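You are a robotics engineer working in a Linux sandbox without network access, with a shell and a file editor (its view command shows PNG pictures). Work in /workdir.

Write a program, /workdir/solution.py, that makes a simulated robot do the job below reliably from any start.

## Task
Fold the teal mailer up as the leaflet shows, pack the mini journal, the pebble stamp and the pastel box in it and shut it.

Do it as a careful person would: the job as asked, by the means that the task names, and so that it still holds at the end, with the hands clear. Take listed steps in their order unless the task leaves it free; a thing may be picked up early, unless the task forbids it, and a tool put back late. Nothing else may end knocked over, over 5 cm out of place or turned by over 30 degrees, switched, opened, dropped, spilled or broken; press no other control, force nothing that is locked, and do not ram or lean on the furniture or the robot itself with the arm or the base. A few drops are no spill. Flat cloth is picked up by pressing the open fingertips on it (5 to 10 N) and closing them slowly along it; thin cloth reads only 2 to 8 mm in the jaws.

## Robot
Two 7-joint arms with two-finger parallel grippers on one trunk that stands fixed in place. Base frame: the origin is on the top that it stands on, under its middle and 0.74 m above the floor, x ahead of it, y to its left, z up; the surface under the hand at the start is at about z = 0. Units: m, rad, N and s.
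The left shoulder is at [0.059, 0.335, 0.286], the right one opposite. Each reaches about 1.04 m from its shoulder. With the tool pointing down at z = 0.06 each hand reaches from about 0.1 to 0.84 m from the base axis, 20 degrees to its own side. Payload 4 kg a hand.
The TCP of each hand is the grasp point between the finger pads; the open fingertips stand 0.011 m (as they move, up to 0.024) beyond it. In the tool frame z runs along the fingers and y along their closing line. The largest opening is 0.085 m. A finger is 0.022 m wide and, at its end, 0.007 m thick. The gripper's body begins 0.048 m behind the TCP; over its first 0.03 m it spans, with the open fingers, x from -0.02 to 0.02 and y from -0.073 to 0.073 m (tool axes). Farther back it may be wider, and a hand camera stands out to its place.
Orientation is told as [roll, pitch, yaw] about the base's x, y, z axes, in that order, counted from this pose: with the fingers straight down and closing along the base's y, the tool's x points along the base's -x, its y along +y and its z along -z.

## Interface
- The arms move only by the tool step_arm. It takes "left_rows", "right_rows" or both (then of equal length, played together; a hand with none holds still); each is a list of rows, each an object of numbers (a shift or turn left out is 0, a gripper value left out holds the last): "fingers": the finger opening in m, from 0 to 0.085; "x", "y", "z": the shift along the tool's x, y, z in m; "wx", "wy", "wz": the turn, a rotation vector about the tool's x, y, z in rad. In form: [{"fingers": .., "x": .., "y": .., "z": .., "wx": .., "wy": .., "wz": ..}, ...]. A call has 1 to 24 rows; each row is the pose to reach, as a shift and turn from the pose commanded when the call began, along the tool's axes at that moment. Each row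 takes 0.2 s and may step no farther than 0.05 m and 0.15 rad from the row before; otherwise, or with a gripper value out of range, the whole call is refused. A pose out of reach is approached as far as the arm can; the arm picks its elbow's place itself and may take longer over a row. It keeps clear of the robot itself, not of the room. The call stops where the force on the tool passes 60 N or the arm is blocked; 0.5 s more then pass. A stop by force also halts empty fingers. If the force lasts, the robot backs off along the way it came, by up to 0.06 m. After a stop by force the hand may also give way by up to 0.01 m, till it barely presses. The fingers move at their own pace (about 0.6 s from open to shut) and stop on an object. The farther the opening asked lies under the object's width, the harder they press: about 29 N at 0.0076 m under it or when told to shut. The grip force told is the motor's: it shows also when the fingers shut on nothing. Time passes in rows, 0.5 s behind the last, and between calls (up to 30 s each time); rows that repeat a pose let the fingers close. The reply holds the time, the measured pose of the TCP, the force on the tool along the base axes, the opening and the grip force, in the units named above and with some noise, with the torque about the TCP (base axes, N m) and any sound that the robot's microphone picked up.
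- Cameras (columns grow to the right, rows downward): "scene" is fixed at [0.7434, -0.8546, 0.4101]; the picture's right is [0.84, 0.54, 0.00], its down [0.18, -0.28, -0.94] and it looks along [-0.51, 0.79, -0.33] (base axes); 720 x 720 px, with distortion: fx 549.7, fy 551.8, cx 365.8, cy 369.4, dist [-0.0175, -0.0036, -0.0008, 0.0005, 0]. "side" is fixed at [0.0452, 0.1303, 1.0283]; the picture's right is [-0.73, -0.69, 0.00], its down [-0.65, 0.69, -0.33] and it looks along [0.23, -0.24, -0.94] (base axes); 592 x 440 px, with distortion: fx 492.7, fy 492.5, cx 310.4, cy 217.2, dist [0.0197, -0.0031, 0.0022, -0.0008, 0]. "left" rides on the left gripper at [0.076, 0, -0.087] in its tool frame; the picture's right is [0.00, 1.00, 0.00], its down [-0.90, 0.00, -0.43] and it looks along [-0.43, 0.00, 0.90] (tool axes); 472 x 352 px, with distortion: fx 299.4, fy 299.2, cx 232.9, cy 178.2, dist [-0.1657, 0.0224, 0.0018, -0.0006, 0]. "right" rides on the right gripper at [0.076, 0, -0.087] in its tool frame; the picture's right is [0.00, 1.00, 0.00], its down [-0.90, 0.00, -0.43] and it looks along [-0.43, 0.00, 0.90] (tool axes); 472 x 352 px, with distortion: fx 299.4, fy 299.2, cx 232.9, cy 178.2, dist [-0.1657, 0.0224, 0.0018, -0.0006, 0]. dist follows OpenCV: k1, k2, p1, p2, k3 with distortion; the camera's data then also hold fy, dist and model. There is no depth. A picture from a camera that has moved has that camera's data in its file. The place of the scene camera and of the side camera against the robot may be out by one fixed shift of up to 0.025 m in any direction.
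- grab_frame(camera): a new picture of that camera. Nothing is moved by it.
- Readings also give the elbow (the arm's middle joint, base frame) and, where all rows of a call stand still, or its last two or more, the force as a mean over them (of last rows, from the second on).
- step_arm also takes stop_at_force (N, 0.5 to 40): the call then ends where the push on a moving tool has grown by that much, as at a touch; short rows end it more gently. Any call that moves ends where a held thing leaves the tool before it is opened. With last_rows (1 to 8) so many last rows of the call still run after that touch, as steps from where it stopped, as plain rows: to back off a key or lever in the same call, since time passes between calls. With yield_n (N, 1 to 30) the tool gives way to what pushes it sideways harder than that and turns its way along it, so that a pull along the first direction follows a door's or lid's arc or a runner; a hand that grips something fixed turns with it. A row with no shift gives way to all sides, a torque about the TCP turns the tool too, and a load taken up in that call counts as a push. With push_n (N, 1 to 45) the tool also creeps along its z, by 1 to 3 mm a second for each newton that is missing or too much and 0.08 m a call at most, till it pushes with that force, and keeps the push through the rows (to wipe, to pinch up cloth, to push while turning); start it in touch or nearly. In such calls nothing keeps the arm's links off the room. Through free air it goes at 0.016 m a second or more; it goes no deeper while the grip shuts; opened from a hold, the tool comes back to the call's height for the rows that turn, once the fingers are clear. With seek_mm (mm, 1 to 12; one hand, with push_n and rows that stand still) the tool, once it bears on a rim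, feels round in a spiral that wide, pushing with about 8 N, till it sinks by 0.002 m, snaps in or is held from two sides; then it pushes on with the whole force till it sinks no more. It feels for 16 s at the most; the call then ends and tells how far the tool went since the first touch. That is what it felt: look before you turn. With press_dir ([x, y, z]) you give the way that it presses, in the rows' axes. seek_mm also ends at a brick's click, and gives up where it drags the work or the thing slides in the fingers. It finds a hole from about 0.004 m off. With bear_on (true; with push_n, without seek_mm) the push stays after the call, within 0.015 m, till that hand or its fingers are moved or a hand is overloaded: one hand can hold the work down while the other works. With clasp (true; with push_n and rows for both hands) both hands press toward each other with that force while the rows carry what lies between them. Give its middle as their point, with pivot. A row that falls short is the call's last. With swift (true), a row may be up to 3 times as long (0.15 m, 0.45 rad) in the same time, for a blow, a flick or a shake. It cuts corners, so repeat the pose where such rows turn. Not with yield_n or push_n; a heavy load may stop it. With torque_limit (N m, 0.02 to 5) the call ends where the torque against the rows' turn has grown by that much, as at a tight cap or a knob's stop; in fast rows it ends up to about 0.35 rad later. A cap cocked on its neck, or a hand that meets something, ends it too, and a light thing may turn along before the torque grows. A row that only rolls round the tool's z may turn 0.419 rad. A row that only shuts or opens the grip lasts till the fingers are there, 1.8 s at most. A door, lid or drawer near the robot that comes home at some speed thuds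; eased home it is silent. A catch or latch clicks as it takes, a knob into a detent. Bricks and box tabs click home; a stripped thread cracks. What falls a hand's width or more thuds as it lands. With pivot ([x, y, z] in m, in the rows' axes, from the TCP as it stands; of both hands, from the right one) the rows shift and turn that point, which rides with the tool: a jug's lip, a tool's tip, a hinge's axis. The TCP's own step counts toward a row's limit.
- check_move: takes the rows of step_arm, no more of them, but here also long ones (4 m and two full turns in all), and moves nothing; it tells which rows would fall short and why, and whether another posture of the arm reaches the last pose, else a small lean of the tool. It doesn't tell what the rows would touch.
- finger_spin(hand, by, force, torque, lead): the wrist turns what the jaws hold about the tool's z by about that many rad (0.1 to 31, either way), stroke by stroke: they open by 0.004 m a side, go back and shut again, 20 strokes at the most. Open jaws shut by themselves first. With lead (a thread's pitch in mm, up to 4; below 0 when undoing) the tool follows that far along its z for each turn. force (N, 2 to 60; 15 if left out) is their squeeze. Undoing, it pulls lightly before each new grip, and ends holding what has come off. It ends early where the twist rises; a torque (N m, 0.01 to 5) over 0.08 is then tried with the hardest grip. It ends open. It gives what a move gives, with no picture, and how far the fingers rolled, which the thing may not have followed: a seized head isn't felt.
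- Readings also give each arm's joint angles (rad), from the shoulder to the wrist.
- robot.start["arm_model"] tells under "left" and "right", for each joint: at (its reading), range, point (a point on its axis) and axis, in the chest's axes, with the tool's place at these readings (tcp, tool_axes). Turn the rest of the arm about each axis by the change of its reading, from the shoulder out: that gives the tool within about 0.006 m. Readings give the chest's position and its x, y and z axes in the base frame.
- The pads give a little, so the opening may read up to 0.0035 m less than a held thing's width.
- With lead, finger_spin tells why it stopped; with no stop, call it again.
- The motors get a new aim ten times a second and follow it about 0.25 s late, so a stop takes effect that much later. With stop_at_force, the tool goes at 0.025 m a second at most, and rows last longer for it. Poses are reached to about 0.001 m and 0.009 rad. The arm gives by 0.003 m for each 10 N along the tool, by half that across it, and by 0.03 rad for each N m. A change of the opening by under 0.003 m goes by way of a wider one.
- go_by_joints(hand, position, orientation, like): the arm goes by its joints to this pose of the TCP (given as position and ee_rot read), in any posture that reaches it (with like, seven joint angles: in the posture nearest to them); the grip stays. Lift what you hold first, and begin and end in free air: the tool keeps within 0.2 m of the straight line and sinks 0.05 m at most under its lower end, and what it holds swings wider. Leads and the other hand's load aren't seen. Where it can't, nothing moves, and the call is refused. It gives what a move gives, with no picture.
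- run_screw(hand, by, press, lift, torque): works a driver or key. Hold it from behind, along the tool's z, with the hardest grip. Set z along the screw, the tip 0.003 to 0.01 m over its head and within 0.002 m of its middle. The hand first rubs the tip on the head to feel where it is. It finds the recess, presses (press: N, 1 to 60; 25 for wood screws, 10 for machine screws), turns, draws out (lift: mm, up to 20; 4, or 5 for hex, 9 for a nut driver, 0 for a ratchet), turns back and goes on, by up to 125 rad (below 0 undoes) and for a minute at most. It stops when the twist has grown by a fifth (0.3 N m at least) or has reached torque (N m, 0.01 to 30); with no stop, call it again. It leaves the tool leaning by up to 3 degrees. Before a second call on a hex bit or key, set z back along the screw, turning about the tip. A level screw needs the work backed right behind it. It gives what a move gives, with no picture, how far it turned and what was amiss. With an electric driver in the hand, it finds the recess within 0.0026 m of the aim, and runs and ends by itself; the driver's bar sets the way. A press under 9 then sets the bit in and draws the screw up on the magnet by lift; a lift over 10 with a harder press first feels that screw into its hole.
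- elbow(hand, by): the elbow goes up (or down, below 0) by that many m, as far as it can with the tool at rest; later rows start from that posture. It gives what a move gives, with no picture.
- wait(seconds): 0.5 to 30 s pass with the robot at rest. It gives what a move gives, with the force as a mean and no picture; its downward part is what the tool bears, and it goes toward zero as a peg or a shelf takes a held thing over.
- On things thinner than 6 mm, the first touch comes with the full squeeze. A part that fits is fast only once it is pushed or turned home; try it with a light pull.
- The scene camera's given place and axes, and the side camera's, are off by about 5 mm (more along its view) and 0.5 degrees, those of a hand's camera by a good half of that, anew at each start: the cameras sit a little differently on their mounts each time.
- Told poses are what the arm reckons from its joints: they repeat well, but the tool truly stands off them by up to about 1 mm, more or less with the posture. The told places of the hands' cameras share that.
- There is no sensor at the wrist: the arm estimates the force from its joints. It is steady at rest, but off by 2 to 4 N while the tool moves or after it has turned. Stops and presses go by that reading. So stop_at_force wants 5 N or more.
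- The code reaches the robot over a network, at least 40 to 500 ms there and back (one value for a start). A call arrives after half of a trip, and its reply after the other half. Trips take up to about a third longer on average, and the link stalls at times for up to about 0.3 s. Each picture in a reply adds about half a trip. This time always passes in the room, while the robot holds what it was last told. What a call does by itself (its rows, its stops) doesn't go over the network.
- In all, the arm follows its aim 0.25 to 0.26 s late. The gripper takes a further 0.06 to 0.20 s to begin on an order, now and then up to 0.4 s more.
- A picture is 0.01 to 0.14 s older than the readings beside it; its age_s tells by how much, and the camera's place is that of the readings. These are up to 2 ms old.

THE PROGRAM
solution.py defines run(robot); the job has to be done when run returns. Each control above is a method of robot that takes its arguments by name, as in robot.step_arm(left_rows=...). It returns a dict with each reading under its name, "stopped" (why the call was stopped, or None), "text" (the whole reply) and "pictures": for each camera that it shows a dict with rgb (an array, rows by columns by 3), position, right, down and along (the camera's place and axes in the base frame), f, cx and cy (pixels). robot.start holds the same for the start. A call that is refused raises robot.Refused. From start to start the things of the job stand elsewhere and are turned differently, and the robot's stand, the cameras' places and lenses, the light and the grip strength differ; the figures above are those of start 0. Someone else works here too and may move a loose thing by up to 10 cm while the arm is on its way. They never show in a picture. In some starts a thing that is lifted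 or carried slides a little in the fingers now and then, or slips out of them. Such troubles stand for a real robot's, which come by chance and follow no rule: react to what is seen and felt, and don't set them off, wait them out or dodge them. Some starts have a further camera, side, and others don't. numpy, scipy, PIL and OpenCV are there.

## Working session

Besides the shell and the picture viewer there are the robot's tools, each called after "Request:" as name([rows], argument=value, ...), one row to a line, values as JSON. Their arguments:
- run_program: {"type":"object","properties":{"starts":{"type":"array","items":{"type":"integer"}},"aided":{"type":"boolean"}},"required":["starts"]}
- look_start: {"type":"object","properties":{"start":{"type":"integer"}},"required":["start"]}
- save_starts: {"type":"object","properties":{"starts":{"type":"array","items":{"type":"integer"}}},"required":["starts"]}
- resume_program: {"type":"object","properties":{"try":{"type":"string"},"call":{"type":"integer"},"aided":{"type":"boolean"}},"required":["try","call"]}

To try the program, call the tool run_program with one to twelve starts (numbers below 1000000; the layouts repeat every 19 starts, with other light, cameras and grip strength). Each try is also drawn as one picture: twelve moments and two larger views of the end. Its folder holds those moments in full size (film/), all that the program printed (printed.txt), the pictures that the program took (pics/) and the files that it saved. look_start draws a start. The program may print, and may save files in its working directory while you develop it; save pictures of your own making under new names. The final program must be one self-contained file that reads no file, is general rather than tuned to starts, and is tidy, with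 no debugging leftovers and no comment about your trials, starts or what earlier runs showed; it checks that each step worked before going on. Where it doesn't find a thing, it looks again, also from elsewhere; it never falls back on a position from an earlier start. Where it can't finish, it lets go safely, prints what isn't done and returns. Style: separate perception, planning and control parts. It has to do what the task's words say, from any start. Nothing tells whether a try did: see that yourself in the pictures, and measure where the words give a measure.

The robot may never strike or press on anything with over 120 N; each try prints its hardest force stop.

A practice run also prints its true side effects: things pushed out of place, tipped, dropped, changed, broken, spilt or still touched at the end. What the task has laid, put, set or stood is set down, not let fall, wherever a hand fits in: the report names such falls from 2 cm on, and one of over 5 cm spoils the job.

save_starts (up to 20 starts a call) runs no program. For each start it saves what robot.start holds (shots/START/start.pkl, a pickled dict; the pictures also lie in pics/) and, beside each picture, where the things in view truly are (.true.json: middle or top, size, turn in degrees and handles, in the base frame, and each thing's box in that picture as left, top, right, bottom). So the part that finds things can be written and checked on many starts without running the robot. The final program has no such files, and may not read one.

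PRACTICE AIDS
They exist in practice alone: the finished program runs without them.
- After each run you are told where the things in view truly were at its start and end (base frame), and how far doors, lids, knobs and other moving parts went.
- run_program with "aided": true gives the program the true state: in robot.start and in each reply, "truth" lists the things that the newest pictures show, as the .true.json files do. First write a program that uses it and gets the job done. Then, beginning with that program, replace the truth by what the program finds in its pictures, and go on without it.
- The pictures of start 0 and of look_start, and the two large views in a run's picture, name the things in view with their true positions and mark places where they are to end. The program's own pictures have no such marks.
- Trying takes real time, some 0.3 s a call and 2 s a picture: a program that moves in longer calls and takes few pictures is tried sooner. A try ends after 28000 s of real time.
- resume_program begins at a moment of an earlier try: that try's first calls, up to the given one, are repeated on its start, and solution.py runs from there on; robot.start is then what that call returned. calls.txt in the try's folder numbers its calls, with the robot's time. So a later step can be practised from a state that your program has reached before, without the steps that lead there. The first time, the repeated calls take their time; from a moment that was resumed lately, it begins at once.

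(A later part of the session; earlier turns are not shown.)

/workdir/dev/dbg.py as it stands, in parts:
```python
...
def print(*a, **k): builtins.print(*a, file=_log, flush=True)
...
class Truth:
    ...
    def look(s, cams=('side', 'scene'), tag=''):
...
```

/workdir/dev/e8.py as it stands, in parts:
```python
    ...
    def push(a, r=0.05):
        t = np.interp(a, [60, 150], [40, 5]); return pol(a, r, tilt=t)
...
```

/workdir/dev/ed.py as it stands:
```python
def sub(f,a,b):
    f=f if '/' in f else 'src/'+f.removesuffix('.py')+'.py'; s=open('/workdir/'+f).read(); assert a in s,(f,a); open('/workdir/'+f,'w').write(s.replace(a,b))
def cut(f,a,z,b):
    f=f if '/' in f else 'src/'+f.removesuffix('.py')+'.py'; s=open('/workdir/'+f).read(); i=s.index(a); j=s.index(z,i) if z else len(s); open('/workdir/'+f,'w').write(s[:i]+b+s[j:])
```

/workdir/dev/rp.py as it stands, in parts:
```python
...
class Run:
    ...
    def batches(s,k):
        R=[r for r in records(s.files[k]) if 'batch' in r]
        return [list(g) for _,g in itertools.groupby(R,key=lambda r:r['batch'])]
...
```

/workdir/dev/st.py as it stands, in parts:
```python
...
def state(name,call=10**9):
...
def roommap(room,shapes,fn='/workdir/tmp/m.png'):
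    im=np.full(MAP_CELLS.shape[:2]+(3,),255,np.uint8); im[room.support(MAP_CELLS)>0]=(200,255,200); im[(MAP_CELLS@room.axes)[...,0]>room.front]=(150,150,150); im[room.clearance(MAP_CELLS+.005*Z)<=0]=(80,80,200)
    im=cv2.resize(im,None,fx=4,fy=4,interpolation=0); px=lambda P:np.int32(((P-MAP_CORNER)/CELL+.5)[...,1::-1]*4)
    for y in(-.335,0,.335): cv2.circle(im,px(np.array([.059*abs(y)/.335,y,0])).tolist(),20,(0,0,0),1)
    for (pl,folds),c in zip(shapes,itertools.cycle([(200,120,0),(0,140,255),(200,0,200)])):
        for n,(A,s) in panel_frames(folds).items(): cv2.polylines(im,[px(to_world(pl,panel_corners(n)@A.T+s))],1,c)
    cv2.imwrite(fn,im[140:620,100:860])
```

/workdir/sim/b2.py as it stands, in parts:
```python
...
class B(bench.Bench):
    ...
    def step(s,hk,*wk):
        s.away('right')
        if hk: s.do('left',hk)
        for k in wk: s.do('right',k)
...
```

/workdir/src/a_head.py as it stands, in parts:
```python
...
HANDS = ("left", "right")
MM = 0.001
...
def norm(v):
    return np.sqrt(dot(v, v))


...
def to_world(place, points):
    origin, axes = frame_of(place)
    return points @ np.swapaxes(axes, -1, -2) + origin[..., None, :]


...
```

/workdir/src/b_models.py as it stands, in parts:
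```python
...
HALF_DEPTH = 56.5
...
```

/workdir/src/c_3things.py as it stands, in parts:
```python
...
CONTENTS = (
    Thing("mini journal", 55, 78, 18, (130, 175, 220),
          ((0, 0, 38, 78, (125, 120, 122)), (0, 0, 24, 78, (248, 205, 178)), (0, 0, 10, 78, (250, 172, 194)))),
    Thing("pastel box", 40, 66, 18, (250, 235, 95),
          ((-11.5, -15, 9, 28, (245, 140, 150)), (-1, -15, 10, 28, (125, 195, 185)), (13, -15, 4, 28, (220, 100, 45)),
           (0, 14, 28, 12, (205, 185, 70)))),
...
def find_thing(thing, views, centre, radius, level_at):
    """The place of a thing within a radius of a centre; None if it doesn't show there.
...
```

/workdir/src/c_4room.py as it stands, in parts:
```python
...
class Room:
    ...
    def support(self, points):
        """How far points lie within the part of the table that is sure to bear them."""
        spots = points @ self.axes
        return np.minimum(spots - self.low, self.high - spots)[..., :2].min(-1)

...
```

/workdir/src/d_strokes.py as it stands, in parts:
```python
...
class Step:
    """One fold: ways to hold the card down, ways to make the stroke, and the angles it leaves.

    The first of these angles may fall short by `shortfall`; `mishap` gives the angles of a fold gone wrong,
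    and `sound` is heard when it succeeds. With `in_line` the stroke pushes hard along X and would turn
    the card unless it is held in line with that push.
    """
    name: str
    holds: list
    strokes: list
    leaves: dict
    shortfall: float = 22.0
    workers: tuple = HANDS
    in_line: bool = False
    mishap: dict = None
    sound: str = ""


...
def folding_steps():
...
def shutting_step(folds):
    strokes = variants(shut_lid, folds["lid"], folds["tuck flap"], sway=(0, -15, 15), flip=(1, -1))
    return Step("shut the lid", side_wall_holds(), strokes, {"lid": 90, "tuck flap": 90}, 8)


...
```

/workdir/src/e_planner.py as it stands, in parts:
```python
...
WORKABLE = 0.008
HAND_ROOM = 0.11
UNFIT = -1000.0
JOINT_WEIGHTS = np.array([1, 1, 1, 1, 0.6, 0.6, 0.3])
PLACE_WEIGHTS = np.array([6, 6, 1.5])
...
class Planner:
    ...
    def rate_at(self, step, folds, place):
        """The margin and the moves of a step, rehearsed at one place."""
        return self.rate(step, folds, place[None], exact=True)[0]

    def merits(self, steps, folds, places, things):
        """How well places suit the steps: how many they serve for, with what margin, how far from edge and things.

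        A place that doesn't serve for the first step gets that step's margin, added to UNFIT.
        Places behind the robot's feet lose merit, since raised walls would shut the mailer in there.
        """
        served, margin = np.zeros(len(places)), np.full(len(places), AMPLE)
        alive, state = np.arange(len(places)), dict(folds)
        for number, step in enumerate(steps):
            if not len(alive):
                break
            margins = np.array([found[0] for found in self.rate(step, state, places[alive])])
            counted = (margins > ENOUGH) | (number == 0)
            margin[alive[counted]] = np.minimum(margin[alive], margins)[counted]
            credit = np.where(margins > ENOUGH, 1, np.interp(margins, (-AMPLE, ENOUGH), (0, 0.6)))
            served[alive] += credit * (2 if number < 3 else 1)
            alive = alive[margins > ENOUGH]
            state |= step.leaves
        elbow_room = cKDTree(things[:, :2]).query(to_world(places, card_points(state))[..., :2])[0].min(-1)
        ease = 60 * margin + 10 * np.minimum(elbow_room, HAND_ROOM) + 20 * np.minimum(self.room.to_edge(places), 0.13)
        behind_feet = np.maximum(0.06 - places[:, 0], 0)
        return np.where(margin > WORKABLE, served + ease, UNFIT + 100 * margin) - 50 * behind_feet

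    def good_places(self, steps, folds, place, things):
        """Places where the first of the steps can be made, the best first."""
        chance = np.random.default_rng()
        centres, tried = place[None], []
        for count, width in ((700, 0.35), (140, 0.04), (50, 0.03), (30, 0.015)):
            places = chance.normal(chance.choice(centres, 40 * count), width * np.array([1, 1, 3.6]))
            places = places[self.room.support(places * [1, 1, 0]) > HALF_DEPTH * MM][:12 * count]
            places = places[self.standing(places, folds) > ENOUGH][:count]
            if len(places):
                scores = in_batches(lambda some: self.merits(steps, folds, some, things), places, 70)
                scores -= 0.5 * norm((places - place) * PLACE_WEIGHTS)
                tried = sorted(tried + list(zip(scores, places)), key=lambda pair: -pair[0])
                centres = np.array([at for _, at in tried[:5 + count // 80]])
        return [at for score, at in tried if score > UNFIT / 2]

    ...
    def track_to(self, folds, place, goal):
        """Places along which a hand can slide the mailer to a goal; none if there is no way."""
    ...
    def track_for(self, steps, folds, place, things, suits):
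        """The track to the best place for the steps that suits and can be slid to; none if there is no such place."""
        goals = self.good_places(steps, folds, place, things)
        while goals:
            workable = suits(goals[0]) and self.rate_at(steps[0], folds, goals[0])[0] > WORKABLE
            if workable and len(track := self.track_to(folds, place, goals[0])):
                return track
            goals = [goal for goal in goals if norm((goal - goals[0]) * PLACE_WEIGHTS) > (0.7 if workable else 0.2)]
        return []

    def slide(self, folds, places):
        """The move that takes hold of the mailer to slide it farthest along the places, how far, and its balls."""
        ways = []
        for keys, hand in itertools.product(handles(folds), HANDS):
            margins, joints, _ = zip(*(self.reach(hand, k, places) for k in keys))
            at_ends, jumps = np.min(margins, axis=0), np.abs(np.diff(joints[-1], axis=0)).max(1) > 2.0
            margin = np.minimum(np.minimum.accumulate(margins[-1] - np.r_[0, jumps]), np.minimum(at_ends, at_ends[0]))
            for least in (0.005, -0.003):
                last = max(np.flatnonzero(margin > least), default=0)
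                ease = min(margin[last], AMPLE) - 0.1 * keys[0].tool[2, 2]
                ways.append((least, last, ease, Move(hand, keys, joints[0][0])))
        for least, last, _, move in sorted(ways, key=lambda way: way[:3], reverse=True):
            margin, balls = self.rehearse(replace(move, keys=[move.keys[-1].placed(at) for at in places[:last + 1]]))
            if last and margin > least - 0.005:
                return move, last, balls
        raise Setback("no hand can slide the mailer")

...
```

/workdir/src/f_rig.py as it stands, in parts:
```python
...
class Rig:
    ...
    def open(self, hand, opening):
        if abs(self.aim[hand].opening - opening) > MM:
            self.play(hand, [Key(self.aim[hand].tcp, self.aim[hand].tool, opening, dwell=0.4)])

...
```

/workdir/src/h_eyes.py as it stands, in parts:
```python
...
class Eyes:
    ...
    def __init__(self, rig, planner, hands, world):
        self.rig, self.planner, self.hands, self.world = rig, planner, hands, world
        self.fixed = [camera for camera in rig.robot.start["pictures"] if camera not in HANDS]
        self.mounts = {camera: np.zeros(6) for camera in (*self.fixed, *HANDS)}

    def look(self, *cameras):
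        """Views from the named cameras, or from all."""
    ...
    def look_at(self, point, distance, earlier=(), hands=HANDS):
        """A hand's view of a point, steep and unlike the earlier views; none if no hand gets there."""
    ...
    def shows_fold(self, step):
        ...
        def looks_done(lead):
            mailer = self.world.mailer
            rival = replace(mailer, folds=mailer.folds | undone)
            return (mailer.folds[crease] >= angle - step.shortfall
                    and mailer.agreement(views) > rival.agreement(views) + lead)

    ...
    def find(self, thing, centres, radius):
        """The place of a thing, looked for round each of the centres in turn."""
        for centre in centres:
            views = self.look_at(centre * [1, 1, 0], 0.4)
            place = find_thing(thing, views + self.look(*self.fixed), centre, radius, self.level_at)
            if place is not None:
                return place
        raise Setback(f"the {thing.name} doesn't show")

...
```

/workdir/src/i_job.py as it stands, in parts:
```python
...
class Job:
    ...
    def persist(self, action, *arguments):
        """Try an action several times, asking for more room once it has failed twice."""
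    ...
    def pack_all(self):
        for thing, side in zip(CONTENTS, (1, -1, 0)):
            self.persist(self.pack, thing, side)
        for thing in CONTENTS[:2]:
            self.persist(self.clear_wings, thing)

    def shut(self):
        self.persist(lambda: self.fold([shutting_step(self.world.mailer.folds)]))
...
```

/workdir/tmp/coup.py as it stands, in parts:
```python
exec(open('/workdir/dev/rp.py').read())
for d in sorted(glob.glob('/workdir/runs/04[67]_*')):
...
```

```bash
cd /workdir; cat src/c_2mailer.py; cat dev/rp.py; cat dev/rec.py | head -120
```

```text
# ======================================================================
# Perception: where the mailer lies and how far it is folded
# ======================================================================

RIMS = {name: along_outline(panel_corners(name), 0.007) for name in PANELS}
RIM_SPLITS = np.cumsum([len(points) for points, _ in RIMS.values()])[:-1]
STOWAGE = np.array(list(itertools.product((-50, 45), (-82, 82), (3, 24)))) * MM
PLACE_DOUBT = np.array([0.02, 0.02, 0.1])
HAND_MOUNT_DOUBT = np.repeat([0.004, 0.006], 3)
FIXED_MOUNT_DOUBT = np.repeat([0.015, 0.009], 3)


def card_rims(place, folds):
    """Points round all panels, with the directions of their edges and the panels' normals."""
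    origin, turn = frame_of(place)
    rims = []
    for name, (axes, shift) in panel_frames(folds).items():
        points, directions = RIMS[name]
        rims.append([points @ axes.T + shift, directions @ axes.T, np.tile(axes[:, 2], (len(points), 1))])
    points, directions, normals = np.concatenate(rims, axis=1) @ turn.T
    return points + origin, directions, normals


def outline_misfit(view, rims, reach):
    """Compares the model's outline with a view.

    Gives the rim points whose edge shows, how far (m) it shows off them, and in which direction.
    """
    points, directions, normals = rims
    facing = np.sign(dot(view.position - points, normals))[:, None]
    faces = points + facing * normals * CARD / 2 * MM
    pixels, scale = view.project(faces), view.scale(faces)
    outward = facing * unit(view.project(faces + MM * directions) - pixels)[:, ::-1] * [-1, 1]
    covered = view.silhouette(np.split(pixels, RIM_SPLITS))
    probes = np.stack([np.full_like(scale, 2.0), 2.5 + 0.004 * scale], axis=1)
    outer = (sample(1 - covered, pixels[:, None] + probes[..., None] * outward[:, None]) > 0.5).all(1)
    offsets = view.card_edge(pixels, outward, reach * scale + 2)
    seen = np.flatnonzero(outer & np.isfinite(offsets))
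    slope = dot(view.project(faces[seen, None] + MM * np.eye(3)) - pixels[seen, None], outward[seen, None]) / MM
    return seen, offsets[seen] / norm(slope), unit(slope)


def best_of_search(score, centre, spread, count, rounds=5):
    """The values near a centre with the highest score, by ever narrower random sampling."""
    chance = np.random.default_rng(0)
    tried = np.vstack([centre, centre + chance.uniform(-1, 1, (count, len(centre))) * spread])
    spread = 2.0 * np.array(spread) / count ** (1 / len(centre))
    for _ in range(rounds):
        best = tried[np.argsort(-score(tried), kind="stable")[:30]]
        tried = np.vstack([best, np.repeat(best, 30, axis=0) + chance.normal(0, spread, (900, len(centre)))])
        spread = spread * 0.6
    return tried[score(tried).argmax()]


@dataclass
class Mailer:
    """A belief about the mailer. `doubt` (m) is how far its corners may be off."""
    place: np.ndarray
    folds: dict
    doubt: float = 1.0

    def points(self):
        return to_world(self.place, card_points(self.folds))

    def middle(self):
        return self.points().mean(0)

    def relative(self, place):
        """A place as counted in the mailer frame."""
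        return (place - self.place) @ frame_of(self.place)[1]

    def coverage(self, views):
        """Areas (m^2, summed over the views) within its outline that show card and that show something else."""
        points, areas = card_rims(self.place, self.folds)[0], np.zeros(2)
        for view in views:
            within = view.card * view.silhouette(np.split(view.project(points), RIM_SPLITS))
            teal = (within > 0).sum()
            cv2.fillConvexPoly(within, cv2.convexHull(np.int32(view.project(to_world(self.place, STOWAGE)))), 0)
            areas += np.array([teal, (within < 0).sum()]) / np.median(view.scale(points)) ** 2
        return areas

    def agreement(self, views):
        return self.coverage(views) @ [1, -1]

    def shows_in(self, views):
        card, something_else = self.coverage(views)
        return self.doubt < 0.0015 and something_else < 0.12 * card

    def searched(self, views, spread):
        """The same shape at the place nearby where most of it falls on teal."""
        cloud = card_points(self.folds)[::3]

        def score(places):
            points = to_world(places, cloud)
            return sum(sample(view.card, view.project(points)).sum(1) for view in views)

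        return replace(self, place=best_of_search(score, self.place, spread, 12000))

    def with_best_angle(self, views, crease):
        """The same mailer with one crease at the angle that the views agree with best."""
        rivals = [replace(self, folds=self.folds | {crease: angle}) for angle in range(-50, 101, 10)]
        rivals = [rival for rival in rivals if card_points(rival.folds)[:, 2].min() > -0.006]
        return max(rivals + [self], key=lambda rival: rival.agreement(views)
                   - 1e-5 * abs(rival.folds.get(crease, 0) - self.folds.get(crease, 0)))

    def fitted(self, views, expected, mounts=None):
        """The place and folds, near the expected folds, whose outline fits the views best.

        The camera mounts that are given are adjusted along with them.
        """
        mounts = mounts or {}
        count = 3 + len(CREASES)
        values = np.concatenate([self.place, [self.folds.get(name, 0) for name in CREASES], *mounts.values()])
        prior = np.r_[self.place, [expected.get(name, 0) for name in CREASES], np.zeros(6 * len(mounts))]
        doubts = np.concatenate([PLACE_DOUBT, [crease_doubt(name, expected) for name in CREASES]]
                                + [HAND_MOUNT_DOUBT if name in HANDS else FIXED_MOUNT_DOUBT for name in mounts])

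        def rims_at(values):
            return card_rims(values[:3], dict(zip(CREASES, values[3:])))

        for reach in (0.03, 0.025, 0.02, 0.015, 0.012, 0.009, 0.007, 0.005, 0.004, 0.004):
            rims = rims_at(values)
            motion = np.array([rims_at(values[:count] + step)[0] - rims[0] for step in 1e-4 * np.eye(count)]) / 1e-4
            normal, pull = np.diag(doubts ** -2.0), (prior - values) / doubts ** 2
            for view in views:
                seen, offsets, directions = outline_misfit(view, rims, reach)
                slopes = np.zeros((len(seen), len(values)))
                slopes[:, :count] = dot(motion[:, seen], directions).T
                if view.camera in mounts:
                    first, local = count + 6 * list(mounts).index(view.camera), directions @ view.axes.T
                    slopes[:, first:first + 6] = np.c_[local, np.cross(view.in_camera(rims[0][seen]), local)]
                noise = 0.002 ** 2 + view.scale(rims[0][seen]) ** -2.0
                weights = 1 / (noise * (1 + (2 * offsets / reach) ** 2) ** 2)
                normal += slopes.T * weights @ slopes
                pull += slopes.T * weights @ offsets
            values = values + np.linalg.solve(normal, pull)
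            for mount, found in zip(mounts.values(), values[count:].reshape(-1, 6)):
                mount[:] = found
        doubt = np.sqrt(np.diag(np.linalg.inv(normal))[:3] @ [1, 1, 0.12 ** 2])
        return Mailer(values[:3], dict(zip(CREASES, values[3:])), doubt)


def crease_doubt(name, expected):
    """By how many degrees a crease may stand off its expected angle. Locked side walls stiffen the tray."""
    locked = [side for side in SIDES.values() if expected.get(f"{side} inner wall") == 90]
    if name not in expected:
        return 3.0 if PANELS[name].parent in expected else 0.3
    if "wall" in name and (name.split()[0] in locked or len(locked) == 2):
        return 1.5
    return 10.0


"""replay helpers for recorded runs"""
exec(open('/workdir/dev/off.py').read())
def records(f):
    out=[]
    with open(f,'rb') as h:
        while True:
            try: out.append(pickle.load(h))
            except Exception: return out
class Run:
    def __init__(s,d):
        s.d=d if '/' in d else glob.glob('/workdir/runs/'+d)[0]; s.files=sorted(glob.glob(s.d+'/rec*.pkl')); st=records(s.files[0])[0]
        s.arms={h:Arm(st['arm_model'][h],np.array(st['chest position'])) for h in HANDS}
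    def view(s,r,mount=None):
        shape=np.vstack([s.arms[h].outward_shape(r['q'][h],r['w'][h]) for h in HANDS])
        v=View(r['camera'],dict(r['pic'],rgb=cv2.imdecode(r['jpg'],1)),r['mount'] if mount is None else mount,shape); h=r.get('loaded')
        if h: v.overlook(np.append(s.arms[h].forward(r['q'][h])[0]-.015*Z,.058))
        return v
    def batches(s,k):
        R=[r for r in records(s.files[k]) if 'batch' in r]
        return [list(g) for _,g in itertools.groupby(R,key=lambda r:r['batch'])]
    def views(s,b): return [s.view(r) for r in b]
def short(n): return {'lid':'lid','tuck flap':'tuck','front wall':'front','back wall':'back'}.get(n) or ''.join(w[0] for w in n.split())
STEPS={s.name:s for s in folding_steps()+[shutting_step({'lid':-35,'tuck flap':57})]}

# ---- dev only: record, compare with the truth
class Rec:
    f = None; k = 0; tag = 'survey'; batch = 0
    @classmethod
    def new(c, tag):
        if c.f: c.f.close()
        c.tag = tag; c.f = open('rec%02d.pkl' % c.k, 'wb'); c.k += 1
def perr(a, b): d = a - b; return np.r_[(frame_of(b)[1].T @ (d * [1, 1, 0]))[:2] * 1000, np.degrees(wrap(d[2]))].round(1)
class Rig(Rig):
    def __init__(s, robot):
        super().__init__(Counter(robot)); s.T = Truth(s); s.aided = bool(robot.start.get('truth')); Rec.new('survey'); pickle.dump({k: s.robot.start[k] for k in ('arm_model', 'chest position')}, Rec.f)
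    said = ''
    def note(s, reply):
        for l in reply['text'].split('\n'):
            if 'heard' in l: print('   ', l[:60])
            else: s.said += l + '\n'
        return super().note(reply)
    def picture(s, camera):
        r = s.robot.grab_frame(camera=camera); s.T.take(r); p = r['pictures'][camera]; w = s.job.world
        pickle.dump(dict(tag=Rec.tag, batch=Rec.batch, call=s.robot.n, camera=camera, pic={k: v for k, v in p.items() if k != 'rgb'}, jpg=cv2.imencode('.jpg', np.ascontiguousarray(p['rgb']), [cv2.IMWRITE_JPEG_QUALITY, 88, cv2.IMWRITE_JPEG_SAMPLING_FACTOR, cv2.IMWRITE_JPEG_SAMPLING_FACTOR_444])[1],
            q={h: s.joints(h) for h in HANDS}, w={h: s.opening(h) for h in HANDS}, place=s.T.place, folds=dict(s.T.folds), fresh=set(s.T.fresh), loaded=s.loaded, expected=dict(w.expected), belief=w.mailer and (w.mailer.place, w.mailer.folds), mount=s.job.eyes.mounts[camera].copy(), things={k: v for k, v in s.T.things.items() if not k.startswith('teal')}), Rec.f); Rec.f.flush()
        return p
    def play(s, hand, keys):
        part = []; out = False
        for i, k in enumerate(keys):
            part.append(k)
            if k.push or i == len(keys) - 1:
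                s.said = ''
                try: out = super().play(hand, part)
                finally:
                    ex = extra(s.said.replace('time:', '\ntime:')); part = []; s.said = ''
                    if ex or k.push or k.feel:
                        R = frame_of(s.job.world.mailer.place)[1] if s.job.world.mailer else np.eye(3); g = (R.T @ s.give(hand) * 1000).round().astype(int)
                        if k.push: print('   %s%.0f/%d' % ('P' if k.dwell else 'H', norm(s.force(hand)), g[2]), *(['-%.0f' % (norm(k.tcp - s.aim[hand].tcp) * 1000)] if k.dwell else []), *ex)
                        else: print('   .', 'give', g, 'w%.0f' % (s.opening(hand) * 1000), *(['z%.0f' % (s.pose(hand)[0][2] * 1000)] if k.feel else []), *ex)
                if out: break
        return out
class Hands(Hands):
    def brace(s, p): super().brace(p); print('   B%.0f' % norm(s.rig.force(s.holding.hand)))
    def release(s):
        if s.rig.aided: JOB.eyes.look(s.rig.loaded); print('    ', JOB.items())
        super().release()
class Eyes(Eyes):
    def look(s, *c): Rec.batch += 1; s.rig.T.fresh = set() if not c else s.rig.T.fresh; return super().look(*c)
    def look_at(s, *a): v = super().look_at(*a); Rec.tag != 'survey' and print('   L' if v else '   NOVIEW'); return v
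    def compare(s, tag):
        T = s.rig.T; m = s.world.mailer
        if not s.rig.aided:
            moved = norm((m.place - T.oldp) * [1, 1, .1]) > .005; T.oldp = m.place if moved else T.oldp
            return print('  ', tag, 'd%.1f' % (m.doubt * 1000), '|', 'BOX %.0f %.0f %.1f' % (*m.place[:2] * 1000, np.degrees(m.place[2])) if moved else '')
        print('  ', tag, perr(m.place, T.place), 'd%.1f' % (m.doubt * 1000), *['%s:%.0f/%.0f' % (short(k), m.folds[k], v) for k, v in T.folds.items() if k in T.fresh and abs(m.folds.get(k, 0) - v) > 10], '|', T.news())
    def refit(s, views, folds, changed=()):
        ok = super().refit(views, folds, changed); c = s.world.mailer.coverage(views); s.compare('fit%s %.2f' % ('' if ok else ' BAD', c[1] / (c[0] + 1e-9))); return ok
    def calibrate(s, views):
        ok = super().calibrate(views); print('calibrate', ok, len(views), s.rig.aided and perr(s.world.mailer.place, s.rig.T.place), {k[:2]: (v * 1000).round(1) for k, v in s.mounts.items()}); return ok
    def shows_fold(s, step):
        ok = super().shows_fold(step); c, a = next(iter(step.leaves.items())); T = s.rig.T
        print('   VERDICT', ok, '%.0f' % s.world.mailer.folds[c], 'true', T.folds.get(c))
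        if c in T.fresh and ok != (T.folds.get(c, 0) >= a - step.shortfall): print('   MISMATCH')
        return ok
_find_thing, _best_match = find_thing, best_match
def best_match(*a):
    out = _best_match(*a); find_thing.score = out[1]; return out
def find_thing(thing, views, *a):
    p = _find_thing(thing, views, *a); x = JOB.rig.T.things.get(thing.name if thing is not BOARD else 'narrow walnut board'); e = p
    if x and p is not None: e = perr(p, np.array([*x['centre'][:2], np.radians(x['yaw'])])); e[2] = (e[2] + 90) % 180 - 90
    print('   find', thing.name, [v.camera for v in views], '%.2f' % find_thing.score, e); return p
class Job(Job):
    def __init__(s, robot):
        global JOB
        JOB = s; robot = Counter(robot); robot.start['pictures'] = robot.start['pictures'] if 'scene' in robot.start['pictures'] else {'scene': 0}; super().__init__(robot); s.rig.job = s
    def head(s, tag): Rec.new(tag); print('## %s  call %d t%.0f real %.0f' % (tag, s.rig.robot.n, s.rig.reading['time'], time.time() - T0))
    def items(s):
        T = s.rig.T; out = []
        for t in CONTENTS:
            x = T.things.get(t.name)
            if x: e = perr(np.array([*x['centre'][:2], np.radians(x['yaw'])]), T.place); out.append('%s %.0f %.0f z%.0f yaw%.0f tilt%s' % (t.name[:3], e[0], e[1], x['foot_top_z'][0] * 1000, e[2] % 180 - 90, x.get('tilt')))
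        return '; '.join(out)
    def fold(s, steps):
        s.head(steps[0].name); super().fold(steps)
    def rate(s, step):
        m = super().rate(step); print('   margin %.0f' % (m[0] * 1000), m[2] and m[2].hand)
        if step.in_line and m[1]: print('   lever%.0f' % (abs(m[1].keys[-1].tcp[1] - m[2].keys[0].tcp[1]) * 1000))
        return m
    def slide_for(s, *a):
        p = s.world.mailer.place; print('   SLIDE from', p); super().slide_for(*a); print('   SLID to', s.world.mailer.place, 't%.0f' % s.rig.reading['time'])
    def pack(s, thing, side):
        s.head('pack ' + thing.name)
        try: super().pack(thing, side)
        finally: print('    ', s.items())
    def clear_wings(s, thing):
        s.head('clear ' + thing.name); s.check_inside(thing); print('   over%.1f' % overhang(thing, s.packed[thing]))
        if FORCE and thing is CONTENTS[FORCE % 2]: globals()['PACKING_HALF_LENGTH'] -= 6; s.stroke([drawing_step(thing, s.packed[thing])]); globals()['PACKING_HALF_LENGTH'] += 6
        try: super().clear_wings(thing)
        finally: print('    ', s.items())
FORCE = 0
_run = run
def run(robot):
    try: _run(robot); JOB.head('end'); JOB.eyes.look('scene'); JOB.rig.aided and print(JOB.rig.T.news(), JOB.items())
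    except Exception: print(traceback.format_exc()[-900:])
```

```bash
cd /workdir; cat > tmp/t1.py <<'E'
exec(open('/workdir/dev/st.py').read())
import time
P,r=state('047_start1768',239)
place,folds=r['belief'][0],r['expected']
print(place,folds)
steps=folding_steps()[2:]
things=to_world(P.room.board, np.outer([-0.1, 0, 0.1], Y)) if P.room.board is not None else np.zeros((0,3))
sh=[(place,folds)]
for rep in range(3):
    t=time.time()
    goals=P.good_places(steps,folds,place,things)
    G=np.array(goals); print(len(goals),time.time()-t)
    seen=[]
    for g in G:
        if all(norm((g-s)*PLACE_WEIGHTS)>0.7 for s in seen):
            seen.append(g); print('  ',g.round(3),P.merits(steps,folds,g[None],things).round(2), round(P.rate_at(steps[0],folds,g)[0],4), len(P.track_to(folds,place,g)))
            if rep==0 and len(sh)<4: sh.append((g,folds))
        if len(seen)>6: break
roommap(P.room,sh)
E
export OMP_NUM_THREADS=1 OPENBLAS_NUM_THREADS=1; python3 tmp/t1.py
```

```text
[ 0.131 -0.138 -0.057] {'front wall': 52}
101 3.403608798980713
   [ 0.239  0.365 -1.328] [11.71] 0.0278 43
   [ 0.134 -0.145  2.709] [11.02] 0.0292 46
   [ 0.061 -0.202  0.054] [7.56] 0.0114 6
   [ 0.057 -0.116  0.383] [7.24] 0.0157 9
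   [ 0.016 -0.232  0.488] [5.22] 0.0011 15
   [0.072 0.052 2.109] [5.46] 0.0131 0
   [ 0.285  0.34  -0.9  ] [4.8] 0.0083 36
105 3.671846866607666
   [ 0.228  0.371 -1.335] [11.79] 0.0293 43
   [ 0.141 -0.142  2.829] [10.93] 0.0274 52
   [ 0.134 -0.237  2.444] [10.4] 0.0162 41
   [ 0.059 -0.193  0.069] [7.39] 0.0099 6
   [ 0.206  0.481 -2.319] [7.34] 0.0271 0
   [ 0.211 -0.075  0.583] [5.1] 0.0095 12
   [ 0.046 -0.078  0.277] [4.56] 0.009 9
81 3.531881332397461
   [ 0.228  0.372 -1.272] [11.46] 0.0228 41
   [ 0.048 -0.216  0.15 ] [8.27] 0.0052 8
   [ 0.06  -0.105  0.331] [5.55] 0.0121 8
   [-0.002 -0.23   0.624] [4.61] 0.0073 16
   [0.031 0.058 2.374] [3.84] 0.0083 0
   [-0.073 -0.185  0.955] [0.97] 0.0153 23
```

View /workdir/tmp/m.png

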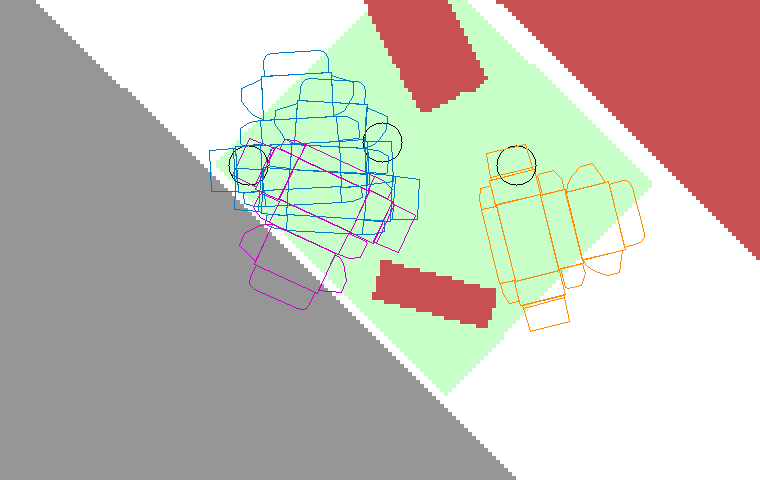

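```bash
cd /workdir; cat > tmp/t1.py <<'E'
exec(open('/workdir/dev/st.py').read())
import time
P,r=state('047_start1768',239)
place,folds=r['belief'][0],r['expected']|{'tuck flap':52}
print(place,folds)
steps=folding_steps()[2:]
things=to_world(P.room.board, np.outer([-0.1, 0, 0.1], Y)) if P.room.board is not None else np.zeros((0,3))
for rep in range(8):
    t=time.time()
    goals=P.good_places(steps,folds,place,things)
    G=np.array(goals); print(len(goals),round(time.time()-t,1))
    seen=[]
    for g in G:
        if all(norm((g-s)*PLACE_WEIGHTS)>0.7 for s in seen):
            t=time.time()
            seen.append(g); print('  ',g.round(3),P.merits(steps,folds,g[None],things).round(2), round(P.rate_at(steps[0],folds,g)[0],4), [len(P.track_to(folds,place,g)) for _ in range(3)],round(time.time()-t,1))
        if len(seen)>2: break
E
export OMP_NUM_THREADS=1 OPENBLAS_NUM_THREADS=1; python3 tmp/t1.py
```

```text
Still running in the background as job /tmp/bash_jobs.1000/975a0054c3e5 (pid 15669).
```

```bash
cat /tmp/bash_jobs.1000/975a0054c3e5/stdout; ps aux --sort=-%cpu | head -5
```

```text
[ 0.131 -0.138 -0.057] {'front wall': 52, 'tuck flap': 52}
72 4.2
   [ 0.239  0.365 -1.326] [11.66] 0.0283 [41, 45, 48] 30.3
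   [ 0.13  -0.157  2.726] [10.86] 0.0222 [49, 46, 46] 30.9
   [ 0.058 -0.221  0.134] [7.67] 0.0061 [8, 8, 8] 2.3
85 4.2
   [ 0.232  0.366 -1.337] [11.82] 0.0283 [44, 50, 42] 30.3
   [ 0.055 -0.207  0.117] [8.39] 0.0089 [7, 7, 7] 2.3
   [ 0.111 -0.217 -3.659] [7.97] 0.0175 [0, 0, 66] 49.8
71 4.0
   [ 0.237  0.369 -1.33 ] [11.6] 0.0292 [41, 47, 41] 35.4
   [ 0.129 -0.152 -3.601] [11.02] 0.0261 [0, 66, 0] 53.5
   [ 0.138 -0.247  2.368] [10.15] 0.0142 [45, 42, 43] 18.1
90 3.9
   [ 0.224  0.376 -1.291] [11.64] 0.029 [45, 49, 41] 30.1
   [ 0.06  -0.218  0.03 ] [8.] 0.0005 [7, 7, 7] 2.4
   [ 0.063 -0.108  0.431] [7.51] 0.0141 [9, 9, 9] 2.4
97 4.3
   [ 0.223  0.377 -1.278] [11.54] 0.0287 [41, 44, 40] 37.1
   [ 0.13  -0.147  2.763] [11.09] 0.0253 [50, 48, 49] 31.1
   [ 0.043 -0.216  0.19 ] [8.04] 0.0028 [8, 8, 8] 2.4
89 4.3
   [ 0.249  0.364 -1.262] [12.61] 0.0222 [44, 40, 48] 37.2
   [ 0.142 -0.137  2.76 ] [10.82] 0.0293 [49, 48, 46] 33.1
   [ 0.061 -0.218  0.068] [8.66] 0.0021 [7, 7, 7] 2.2
101 4.0
   [ 0.246  0.364 -1.257] [12.61] 0.0196 [44, 48, 47] 26.4
   [ 0.226  0.435 -1.975] [10.94] 0.0289 [0, 0, 0] 58.2
   [ 0.058 -0.222  0.053] [7.83] -0.002 [7, 7, 7] 2.5
113 4.6
   [ 0.247  0.36  -1.246] [12.64] 0.0157 [39, 40, 39] 44.0
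   [ 0.058 -0.218  0.071] [8.64] 0.0015 [7, 7, 7] 2.6
   [ 0.195  0.462 -1.952] [10.33] 0.0237 [0, 0, 0] 63.5
USER       PID %CPU %MEM    VSZ   RSS TTY      STAT START   TIME COMMAND
root         1  0.5  0.3  67492 14972 ?        S<Ll Dec22   5:47 /process_api --firecracker-init --addr 0.0.0.0:2024 --max-ws-buffer-size 32768 --block-local-connections --log-vsock-port 5002 --control-vsock-port 5001 --listen-vsock-port 2024 --tcp-readiness-only --auth-required
root     11237  0.4  0.0      0     0 ?        I    11:21   1:23 [kdamond.0]
root     15125  0.0  0.0      0     0 ?        I    16:27   0:00 [kworker/0:0-virtio_vsock]
```

```bash
cd /workdir; for d in runs/03[0-9]_* runs/04*; do s=${d##*start}; grep -a -B12 'SLID to' $d/log.txt 2>/dev/null | grep -a -E '^##|SLID to' | awk -v d=$d -v l=$((s%19)) '/^##/{h=$2" "$3" "$4" "$5} /SLID/{gsub(/[\[\]]/,""); if ($3<0.11) print d,l,h,$3,$4,$5}'; done | head -50; sed -n '/raise the back/,/crease the back/p' runs/047_start1768/log.txt | cut -c1-150 | head -20; grep -a -n 'FEET\|STAND =\|BASE_RADIUS =' src/*.py
```

```text
runs/033_start533 1 raise the back wall -0.024 -0.248 0.769
runs/033_start533 1 crease the back wall -0.012 -0.244 0.631
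runs/033_start533 1 crease the front wall -0.022 -0.247 0.422
runs/033_start533 1 crease the front wall -0.022 -0.247 0.422
runs/033_start533 1 crease the front wall -0.065 -0.249 0.814
runs/033_start533 1 fold the right front 0.027 -0.18 0.176
runs/034_start761 1 prise the tuck flap 0.051 -0.216 0.081
runs/034_start761 1 raise the back wall 0.024 -0.222 0.266
runs/034_start761 1 raise the back wall -0.075 -0.204 0.736
runs/034_start761 1 fold the right front -0.079 -0.211 0.691
runs/047_start1768 1 raise the back wall 0.037 -0.209 0.167
runs/047_start1768 1 raise the back wall 0.046 -0.119 0.366
runs/047_start1768 1 raise the back wall -0.092 -0.194 0.886
runs/047_start1768 1 fold the right front -0.098 -0.2 0.835
runs/047_start1768 1 fold the right front -0.098 -0.2 0.835
runs/047_start1768 1 fold the right front -0.081 -0.153 1.276
## raise the back wall  call 239 t584 real 1030
   margin -29 left
   SLIDE from [ 0.131 -0.138 -0.062]
   fit 0.02 [-0.4 -0.2 -0. ] d0.7 | 
   fit 0.03 [-1.  -1.3 -0.2] d0.8 |  BOX 38 -208 9.8
   SLID to [ 0.037 -0.209  0.167] t621
   margin 4 left
   SLIDE from [ 0.037 -0.209  0.167]
   fit 0.02 [-1.  -0.7 -0. ] d0.8 | 
   fit 0.02 [-0.4 -0.8 -0.2] d0.7 |  BOX 46 -118 21.2
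   SLID to [ 0.046 -0.119  0.366] t656
   margin 18 right
   fit 0.03 [ 0.7 -0.4  0.2] d0.6 | 
   H35/16
   fit 0.02 [ 1.3 -0.4  0.1] d0.6 | 
   fit 0.02 [-1.6 -0.1  0.1] d0.7 | back=46 tuck=18
   VERDICT True 46 true 46.2
## crease the back wall  call 299 t712 real 1296
src/b_models.py:104:STAND = [((0, 0, 0), (0, 0, 0.05), 0.048), ((-0.07, 0, 0.085), (0.04, 0, 0.085), 0.04),
src/b_models.py:106:BASE_RADIUS = 0.05
```

```bash
cd /workdir; cat > tmp/e.py <<'E'
exec(open('/workdir/dev/ed.py').read())
sub('e_planner','''        A place that doesn't serve for the first step gets that step's margin, added to UNFIT.
        Places behind the robot's feet lose merit, since raised walls would shut the mailer in there.
''','''        A place that doesn't serve for the first step gets that step's margin, added to UNFIT.
''')
sub('e_planner','''        behind_feet = np.maximum(0.06 - places[:, 0], 0)
        return np.where(margin > WORKABLE, served + ease, UNFIT + 100 * margin) - 50 * behind_feet
''','''        return np.where(margin > WORKABLE, served + ease, UNFIT + 100 * margin)
''')
sub('e_planner','''    def good_places(self, steps, folds, place, things):
        """Places where the first of the steps can be made, the best first."""''','''    def good_places(self, steps, folds, place, things, least_x):
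        """Places ahead of `least_x` where the first of the steps can be made, the best first."""''')
sub('e_planner','''            places = places[self.room.support(places * [1, 1, 0]) > HALF_DEPTH * MM][:12 * count]
''','''            places = places[places[:, 0] > least_x]
            places = places[self.room.support(places * [1, 1, 0]) > HALF_DEPTH * MM][:12 * count]
''')
cut('e_planner','''        """The track to the best place for the steps that suits''','''    def slide(self''','''        """The track to the best place for the steps that suits and can be slid to; none if there is no such place.

        Places between and behind the robot's feet come last, since raised walls would shut the mailer in there.
        """
        for least_x in (BEFORE_FEET, BEFORE_FEET, BEFORE_FEET, 0.02, -1):
            goals = self.good_places(steps, folds, place, things, least_x)
            while goals:
                best = goals[0]
                workable = suits(best) and self.rate_at(steps[0], folds, best)[0] > WORKABLE
                if workable and len(track := self.track_to(folds, place, best)):
                    return track
                goals = [goal for goal in goals if norm((goal - best) * PLACE_WEIGHTS) > (0.7 if workable else 0.2)]
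        return []

''')
sub('e_planner','HAND_ROOM = 0.11\n','HAND_ROOM = 0.11\nBEFORE_FEET = 0.1\n')
sub('h_eyes','''        self.mounts = {camera: np.zeros(6) for camera in (*self.fixed, *HANDS)}
''','''        self.mounts = {camera: np.zeros(6) for camera in (*self.fixed, *HANDS)}
        self.fruitless = []
''')
sub('h_eyes','''        """The place of a thing, looked for round each of the centres in turn."""
        for centre in centres:
            views = self.look_at(centre * [1, 1, 0], 0.4)
            place = find_thing(thing, views + self.look(*self.fixed), centre, radius, self.level_at)
            if place is not None:
                return place
''','''        """The place of a thing, looked for round each of the centres in turn and each time from another side."""
        for centre in centres:
            views = self.look_at(centre * [1, 1, 0], 0.4, self.fruitless)
            place = find_thing(thing, views + self.look(*self.fixed), centre, radius, self.level_at)
            self.fruitless = self.fruitless[-7:] + views if place is None else []
            if place is not None:
                return place
''')
sub('h_eyes','''(mailer.folds[crease] >= angle - step.shortfall''','''(-step.shortfall <= mailer.folds[crease] - angle <= step.excess''')
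sub('d_strokes','''    The first of these angles may fall short by `shortfall`; `mishap` gives the angles of a fold gone wrong,
    and `sound` is heard when it succeeds. With `in_line` the stroke pushes hard along X and would turn
    the card unless it is held in line with that push.
''','''    The first of these angles may fall short by `shortfall` or go over by `excess`; `mishap` gives the angles
    of a fold gone wrong, and `sound` is heard when it succeeds. With `in_line` the stroke pushes hard along X
    and would turn the card unless it is held in line with that push.
''')
sub('d_strokes','''    shortfall: float = 22.0
''','''    shortfall: float = 22.0
    excess: float = 180.0
''')
sub('d_strokes','''{"lid": 90, "tuck flap": 90}, 8)''','''{"lid": 90, "tuck flap": 90}, 8, 7)''')
sub('i_job','''        for thing in CONTENTS[:2]:
            self.persist(self.clear_wings, thing)
''','''        for thing in CONTENTS[:2]:
            with contextlib.suppress(GiveUp):
                self.persist(self.clear_wings, thing)
''')
E
python3 tmp/e.py; grep -n -A16 'def track_for' src/e_planner.py; for d in runs/04[1-7]*; do python3 dev/lg2.py $d | sed 's/<[^>]*>//g' | grep -a '^#prise front' | sed -E 's/BOX [-0-9. ]+//g; s/SLID[^t]*t[o0-9] ?//g; s/ L / /g; s/Attempt.*//' | cut -c18-110 | sed "s/^/${d##*start} /"; done | head -90
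```

```text
262:    def track_for(self, steps, folds, place, things, suits):
263-        """The track to the best place for the steps that suits and can be slid to; none if there is no such place.
264-
265-        Places between and behind the robot's feet come last, since raised walls would shut the mailer in there.
266-        """
267-        for least_x in (BEFORE_FEET, BEFORE_FEET, BEFORE_FEET, 0.02, -1):
268-            goals = self.good_places(steps, folds, place, things, least_x)
269-            while goals:
270-                best = goals[0]
271-                workable = suits(best) and self.rate_at(steps[0], folds, best)[0] > WORKABLE
272-                if workable and len(track := self.track_to(folds, place, best)):
273-                    return track
274-                goals = [goal for goal in goals if norm((goal - best) * PLACE_WEIGHTS) > (0.7 if workable else 0.2)]
275-        return []
276-
277-    def slide(self, folds, places):
278-        """The move that takes hold of the mailer to slide it farthest along the places, how far, and its balls."""
1312  c88 m25r lever31 H35/17 .in w0 stopped in row 7 (left hand): FORCE 60 N H36/18 
1312  c118 L VF0 m25r lever31 H37/17 .in w0 stopped in row 7 (left hand): FORCE 60 N H37/18 
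1312  c161 L VF0 m25r lever31 H36/18 .in[9 0 2] w0 .lift[7 0 2] w0 .in[4 0 2] w0 .lift[2 -1 0] w0 
1334  c113 m-55l lever90 SLIDE from [0.209 -0.257 -2.173] tuck=51 [0.243 -0.256 -1.832] t311 m-10r
1334  c169 L VF1 m28r lever10 H39/21 . w0 stopped in row 3 (left hand): FORCE 60 N 
1334  c203 L VF1 m28r lever10 H38/20 in[16 1 3] w0 .lift[14 1 4] w0 .in[11 1 3] w0 .lift[2 1 0] w0
1359  c97 m-6r lever16 SLIDE from [0.248 -0.41 -2.544] tuck=52 [0.32 -0.319 -3.231] t310 m28l leve
1380  c85 m28r lever10 H37/12 .in[14 1 2] w0 .lift[14 0 2] w0 .in[10 1 2] w0 .lift[4 1 -1] w0 fron
1405  c87 m28r lever10 H37/19 .in[12 -3 3] w0 .lift[10 -3 4] w0 .in[7 -1 3] w0 .lift[2 -1 0] w0 fr
1406  c88 m28r lever12 H37/20 in[14 -1 3] w0 .lift[12 -1 5] w0 .in[9 -1 3] w0 .lift[1 -1 0] w0 fro
1430  c82 m28r lever15  H35/18  .in[10 1 3] w0 .lift[9 1 3] w0 .in[5 0 2] w0 .lift[2 -1 0] w0  fro
1451  c75 m27r lever16 H29/26 in[10 2 3] w0 .lift[9 2 3] w0 .in[5 1 2] w0 .lift[1 0 0] w0 front=51
1471  c87 m28l lever10 H36/12 .in[14 0 3] w0 .lift[12 0 4] w0 .in[10 0 3] w0 .lift[2 0 -1] w0 fron
1491  c81 m28l lever15 H37/17 .in[9 -2 2] w0 .lift[8 -1 3] w0 .in[5 0 2] w0 .lift[2 1 0] w0 front=
1512  c75 m28r lever10 H37/12 .in[13 0 2] w0 .lift[12 0 2] w0 .in[9 0 2] w0 .lift[3 -1 -1] w0 fron
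1536  c81 m28r lever15 H34/27 in[10 2 3] w0 .lift[9 2 2] w0 .in[5 1 3] w0 .lift[2 0 0] w0 front=51
1312  c90 m25r lever31 H37/16 B39 . w0 stopped in row 9 (left hand): FORCE 60 N H37/19 
1312  c123 L VF1 m25r lever31 H35/17 B38 . w0 stopped in row 8 (left hand): FORCE 60 N H36/17 
1312  c170 L VF1 m25r lever10 H39/19 B42 front=54 VT53 
1334  c111 m-50l lever90 [0.288 -0.242 -1.636] t302 m28r lever10 H38/22 B34 front=53 VT53 
1430  c83 m28r lever15  H36/18 B37   front=52 VT51 
1617  c98 m-5r lever16 [0.29 -0.416 -3.635] t282 m28l lever11 H36/13 B39  front=51 VT53 
1637  c75 m28l lever10 H36/27 B33 front=52 VT52 
1659  c106 m-33r lever129 SLIDE from [0.213 -0.276 -2.051] tuck=49 [0.262 -0.205 -1.394] t301 m28r
1659  c156 L VF1 m28r lever10 H35/19 B37 front=53 VT54 
1685  c89 m28r lever12 H35/18 B38 front=53 VT54 
1705  c76 m28l lever10 H35/26 B34 . w0 stopped in row 8 (right hand): FORCE 60 N H37/26 
1705  c104 L VF1 m28l lever10 H36/26 B36 w0 stopped in row 8 (right hand): FORCE 60 N H37/26 
1705  c151 L VF1 m28l lever10 H36/20 B33 front=51 VT52 
1725  c78 m28r lever10 H37/12 B40 front=54 VT54 
1746  c83 m28r lever10 H35/21 B34 front=53 VT53 
1766  c87 m28r lever10 H36/19 B35 . w0 stopped in row 9 (left hand): FORCE 60 N H36/19 
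1766  c113  L   VF1 m28r lever10  H38/20 B36 . w0 stopped in row 9 (left hand): FORCE 60 N H36/20 
1766  c155 L   VF1 m28r lever10 H35/20 B37 . w0 stopped in row 8 (left hand): FORCE 60 N H36/21 
1766  c199  L   VF1 m28r lever10 H38/21 B37 front=52 VT52 
1768  c96 m25r lever31 H35/16 B38 w0 stopped in row 8 (left hand): FORCE 60 N H35/16 
1768  c127 L VF0 m25r lever31 H36/16 B39 . w0 stopped in row 8 (left hand): FORCE 60 N H36/16 
1768  c172 L VF1 m26r lever10 H37/16 B40 front=53 VT54 
```

```bash
cd /workdir; cat > tmp/t2.py <<'E'
exec(open('/workdir/dev/rp.py').read())
R=Run('047_start1685'); ims=[]
for k in range(len(R.files)-10,len(R.files)-5):
    for b in R.batches(k):
        if len(b)==1 and b[0]['camera'] in HANDS and not b[0]['loaded']:
            im=cv2.imdecode(b[0]['jpg'],1)[...,::-1].copy(); cv2.putText(im,b[0]['tag']+b[0]['camera'],(5,20),0,.6,(0,0,255),2); ims.append(im)
ims=ims[-6:]
cv2.imwrite('tmp/m.png',np.vstack([np.hstack(ims[:3]),np.hstack(ims[3:])]))
E
timeout 60 python3 tmp/t2.py; grep -a 'find\|^##' runs/047_start1685/log.txt | tail -32 | cut -c1-90 | head -20
```

```text
## pack pebble stamp  call 778 t1629 real 2775
   find pebble stamp ['left', 'scene', 'side'] 0.88 [-0.6 -0.6  0. ]
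   find pebble stamp ['right'] 0.82 [ 0.4 -0.6  0. ]
## pack pebble stamp  call 806 t1697 real 2856
   find pebble stamp ['right', 'scene', 'side'] 0.78 [ 0.2 -0.5 -1.5]
   find pebble stamp ['left'] 0.74 [ 0.2 -0.5 -1.5]
## pack pebble stamp  call 829 t1747 real 2914
   find pebble stamp ['left', 'scene', 'side'] 0.78 [ 0.1 -1.  -1. ]
   find pebble stamp ['left'] 0.74 [ 0.1 -1.  -1. ]
   find pebble stamp ['left', 'scene', 'side'] 0.82 [-0.4 -0.4  0. ]
## clear mini journal  call 872 t1824 real 3017
   find mini journal ['left', 'scene', 'side'] 0.87 [0.2 1.  1. ]
   find mini journal ['left', 'scene', 'side'] 0.87 [0.2 1.  1. ]
## clear pastel box  call 888 t1837 real 3044
   find pastel box ['left', 'scene', 'side'] 0.58 None
   find pastel box ['left', 'scene', 'side'] 0.60 None
## clear pastel box  call 900 t1847 real 3070
   find pastel box ['left', 'scene', 'side'] 0.58 None
   find pastel box ['left', 'scene', 'side'] 0.58 None
## clear pastel box  call 912 t1858 real 3092
```

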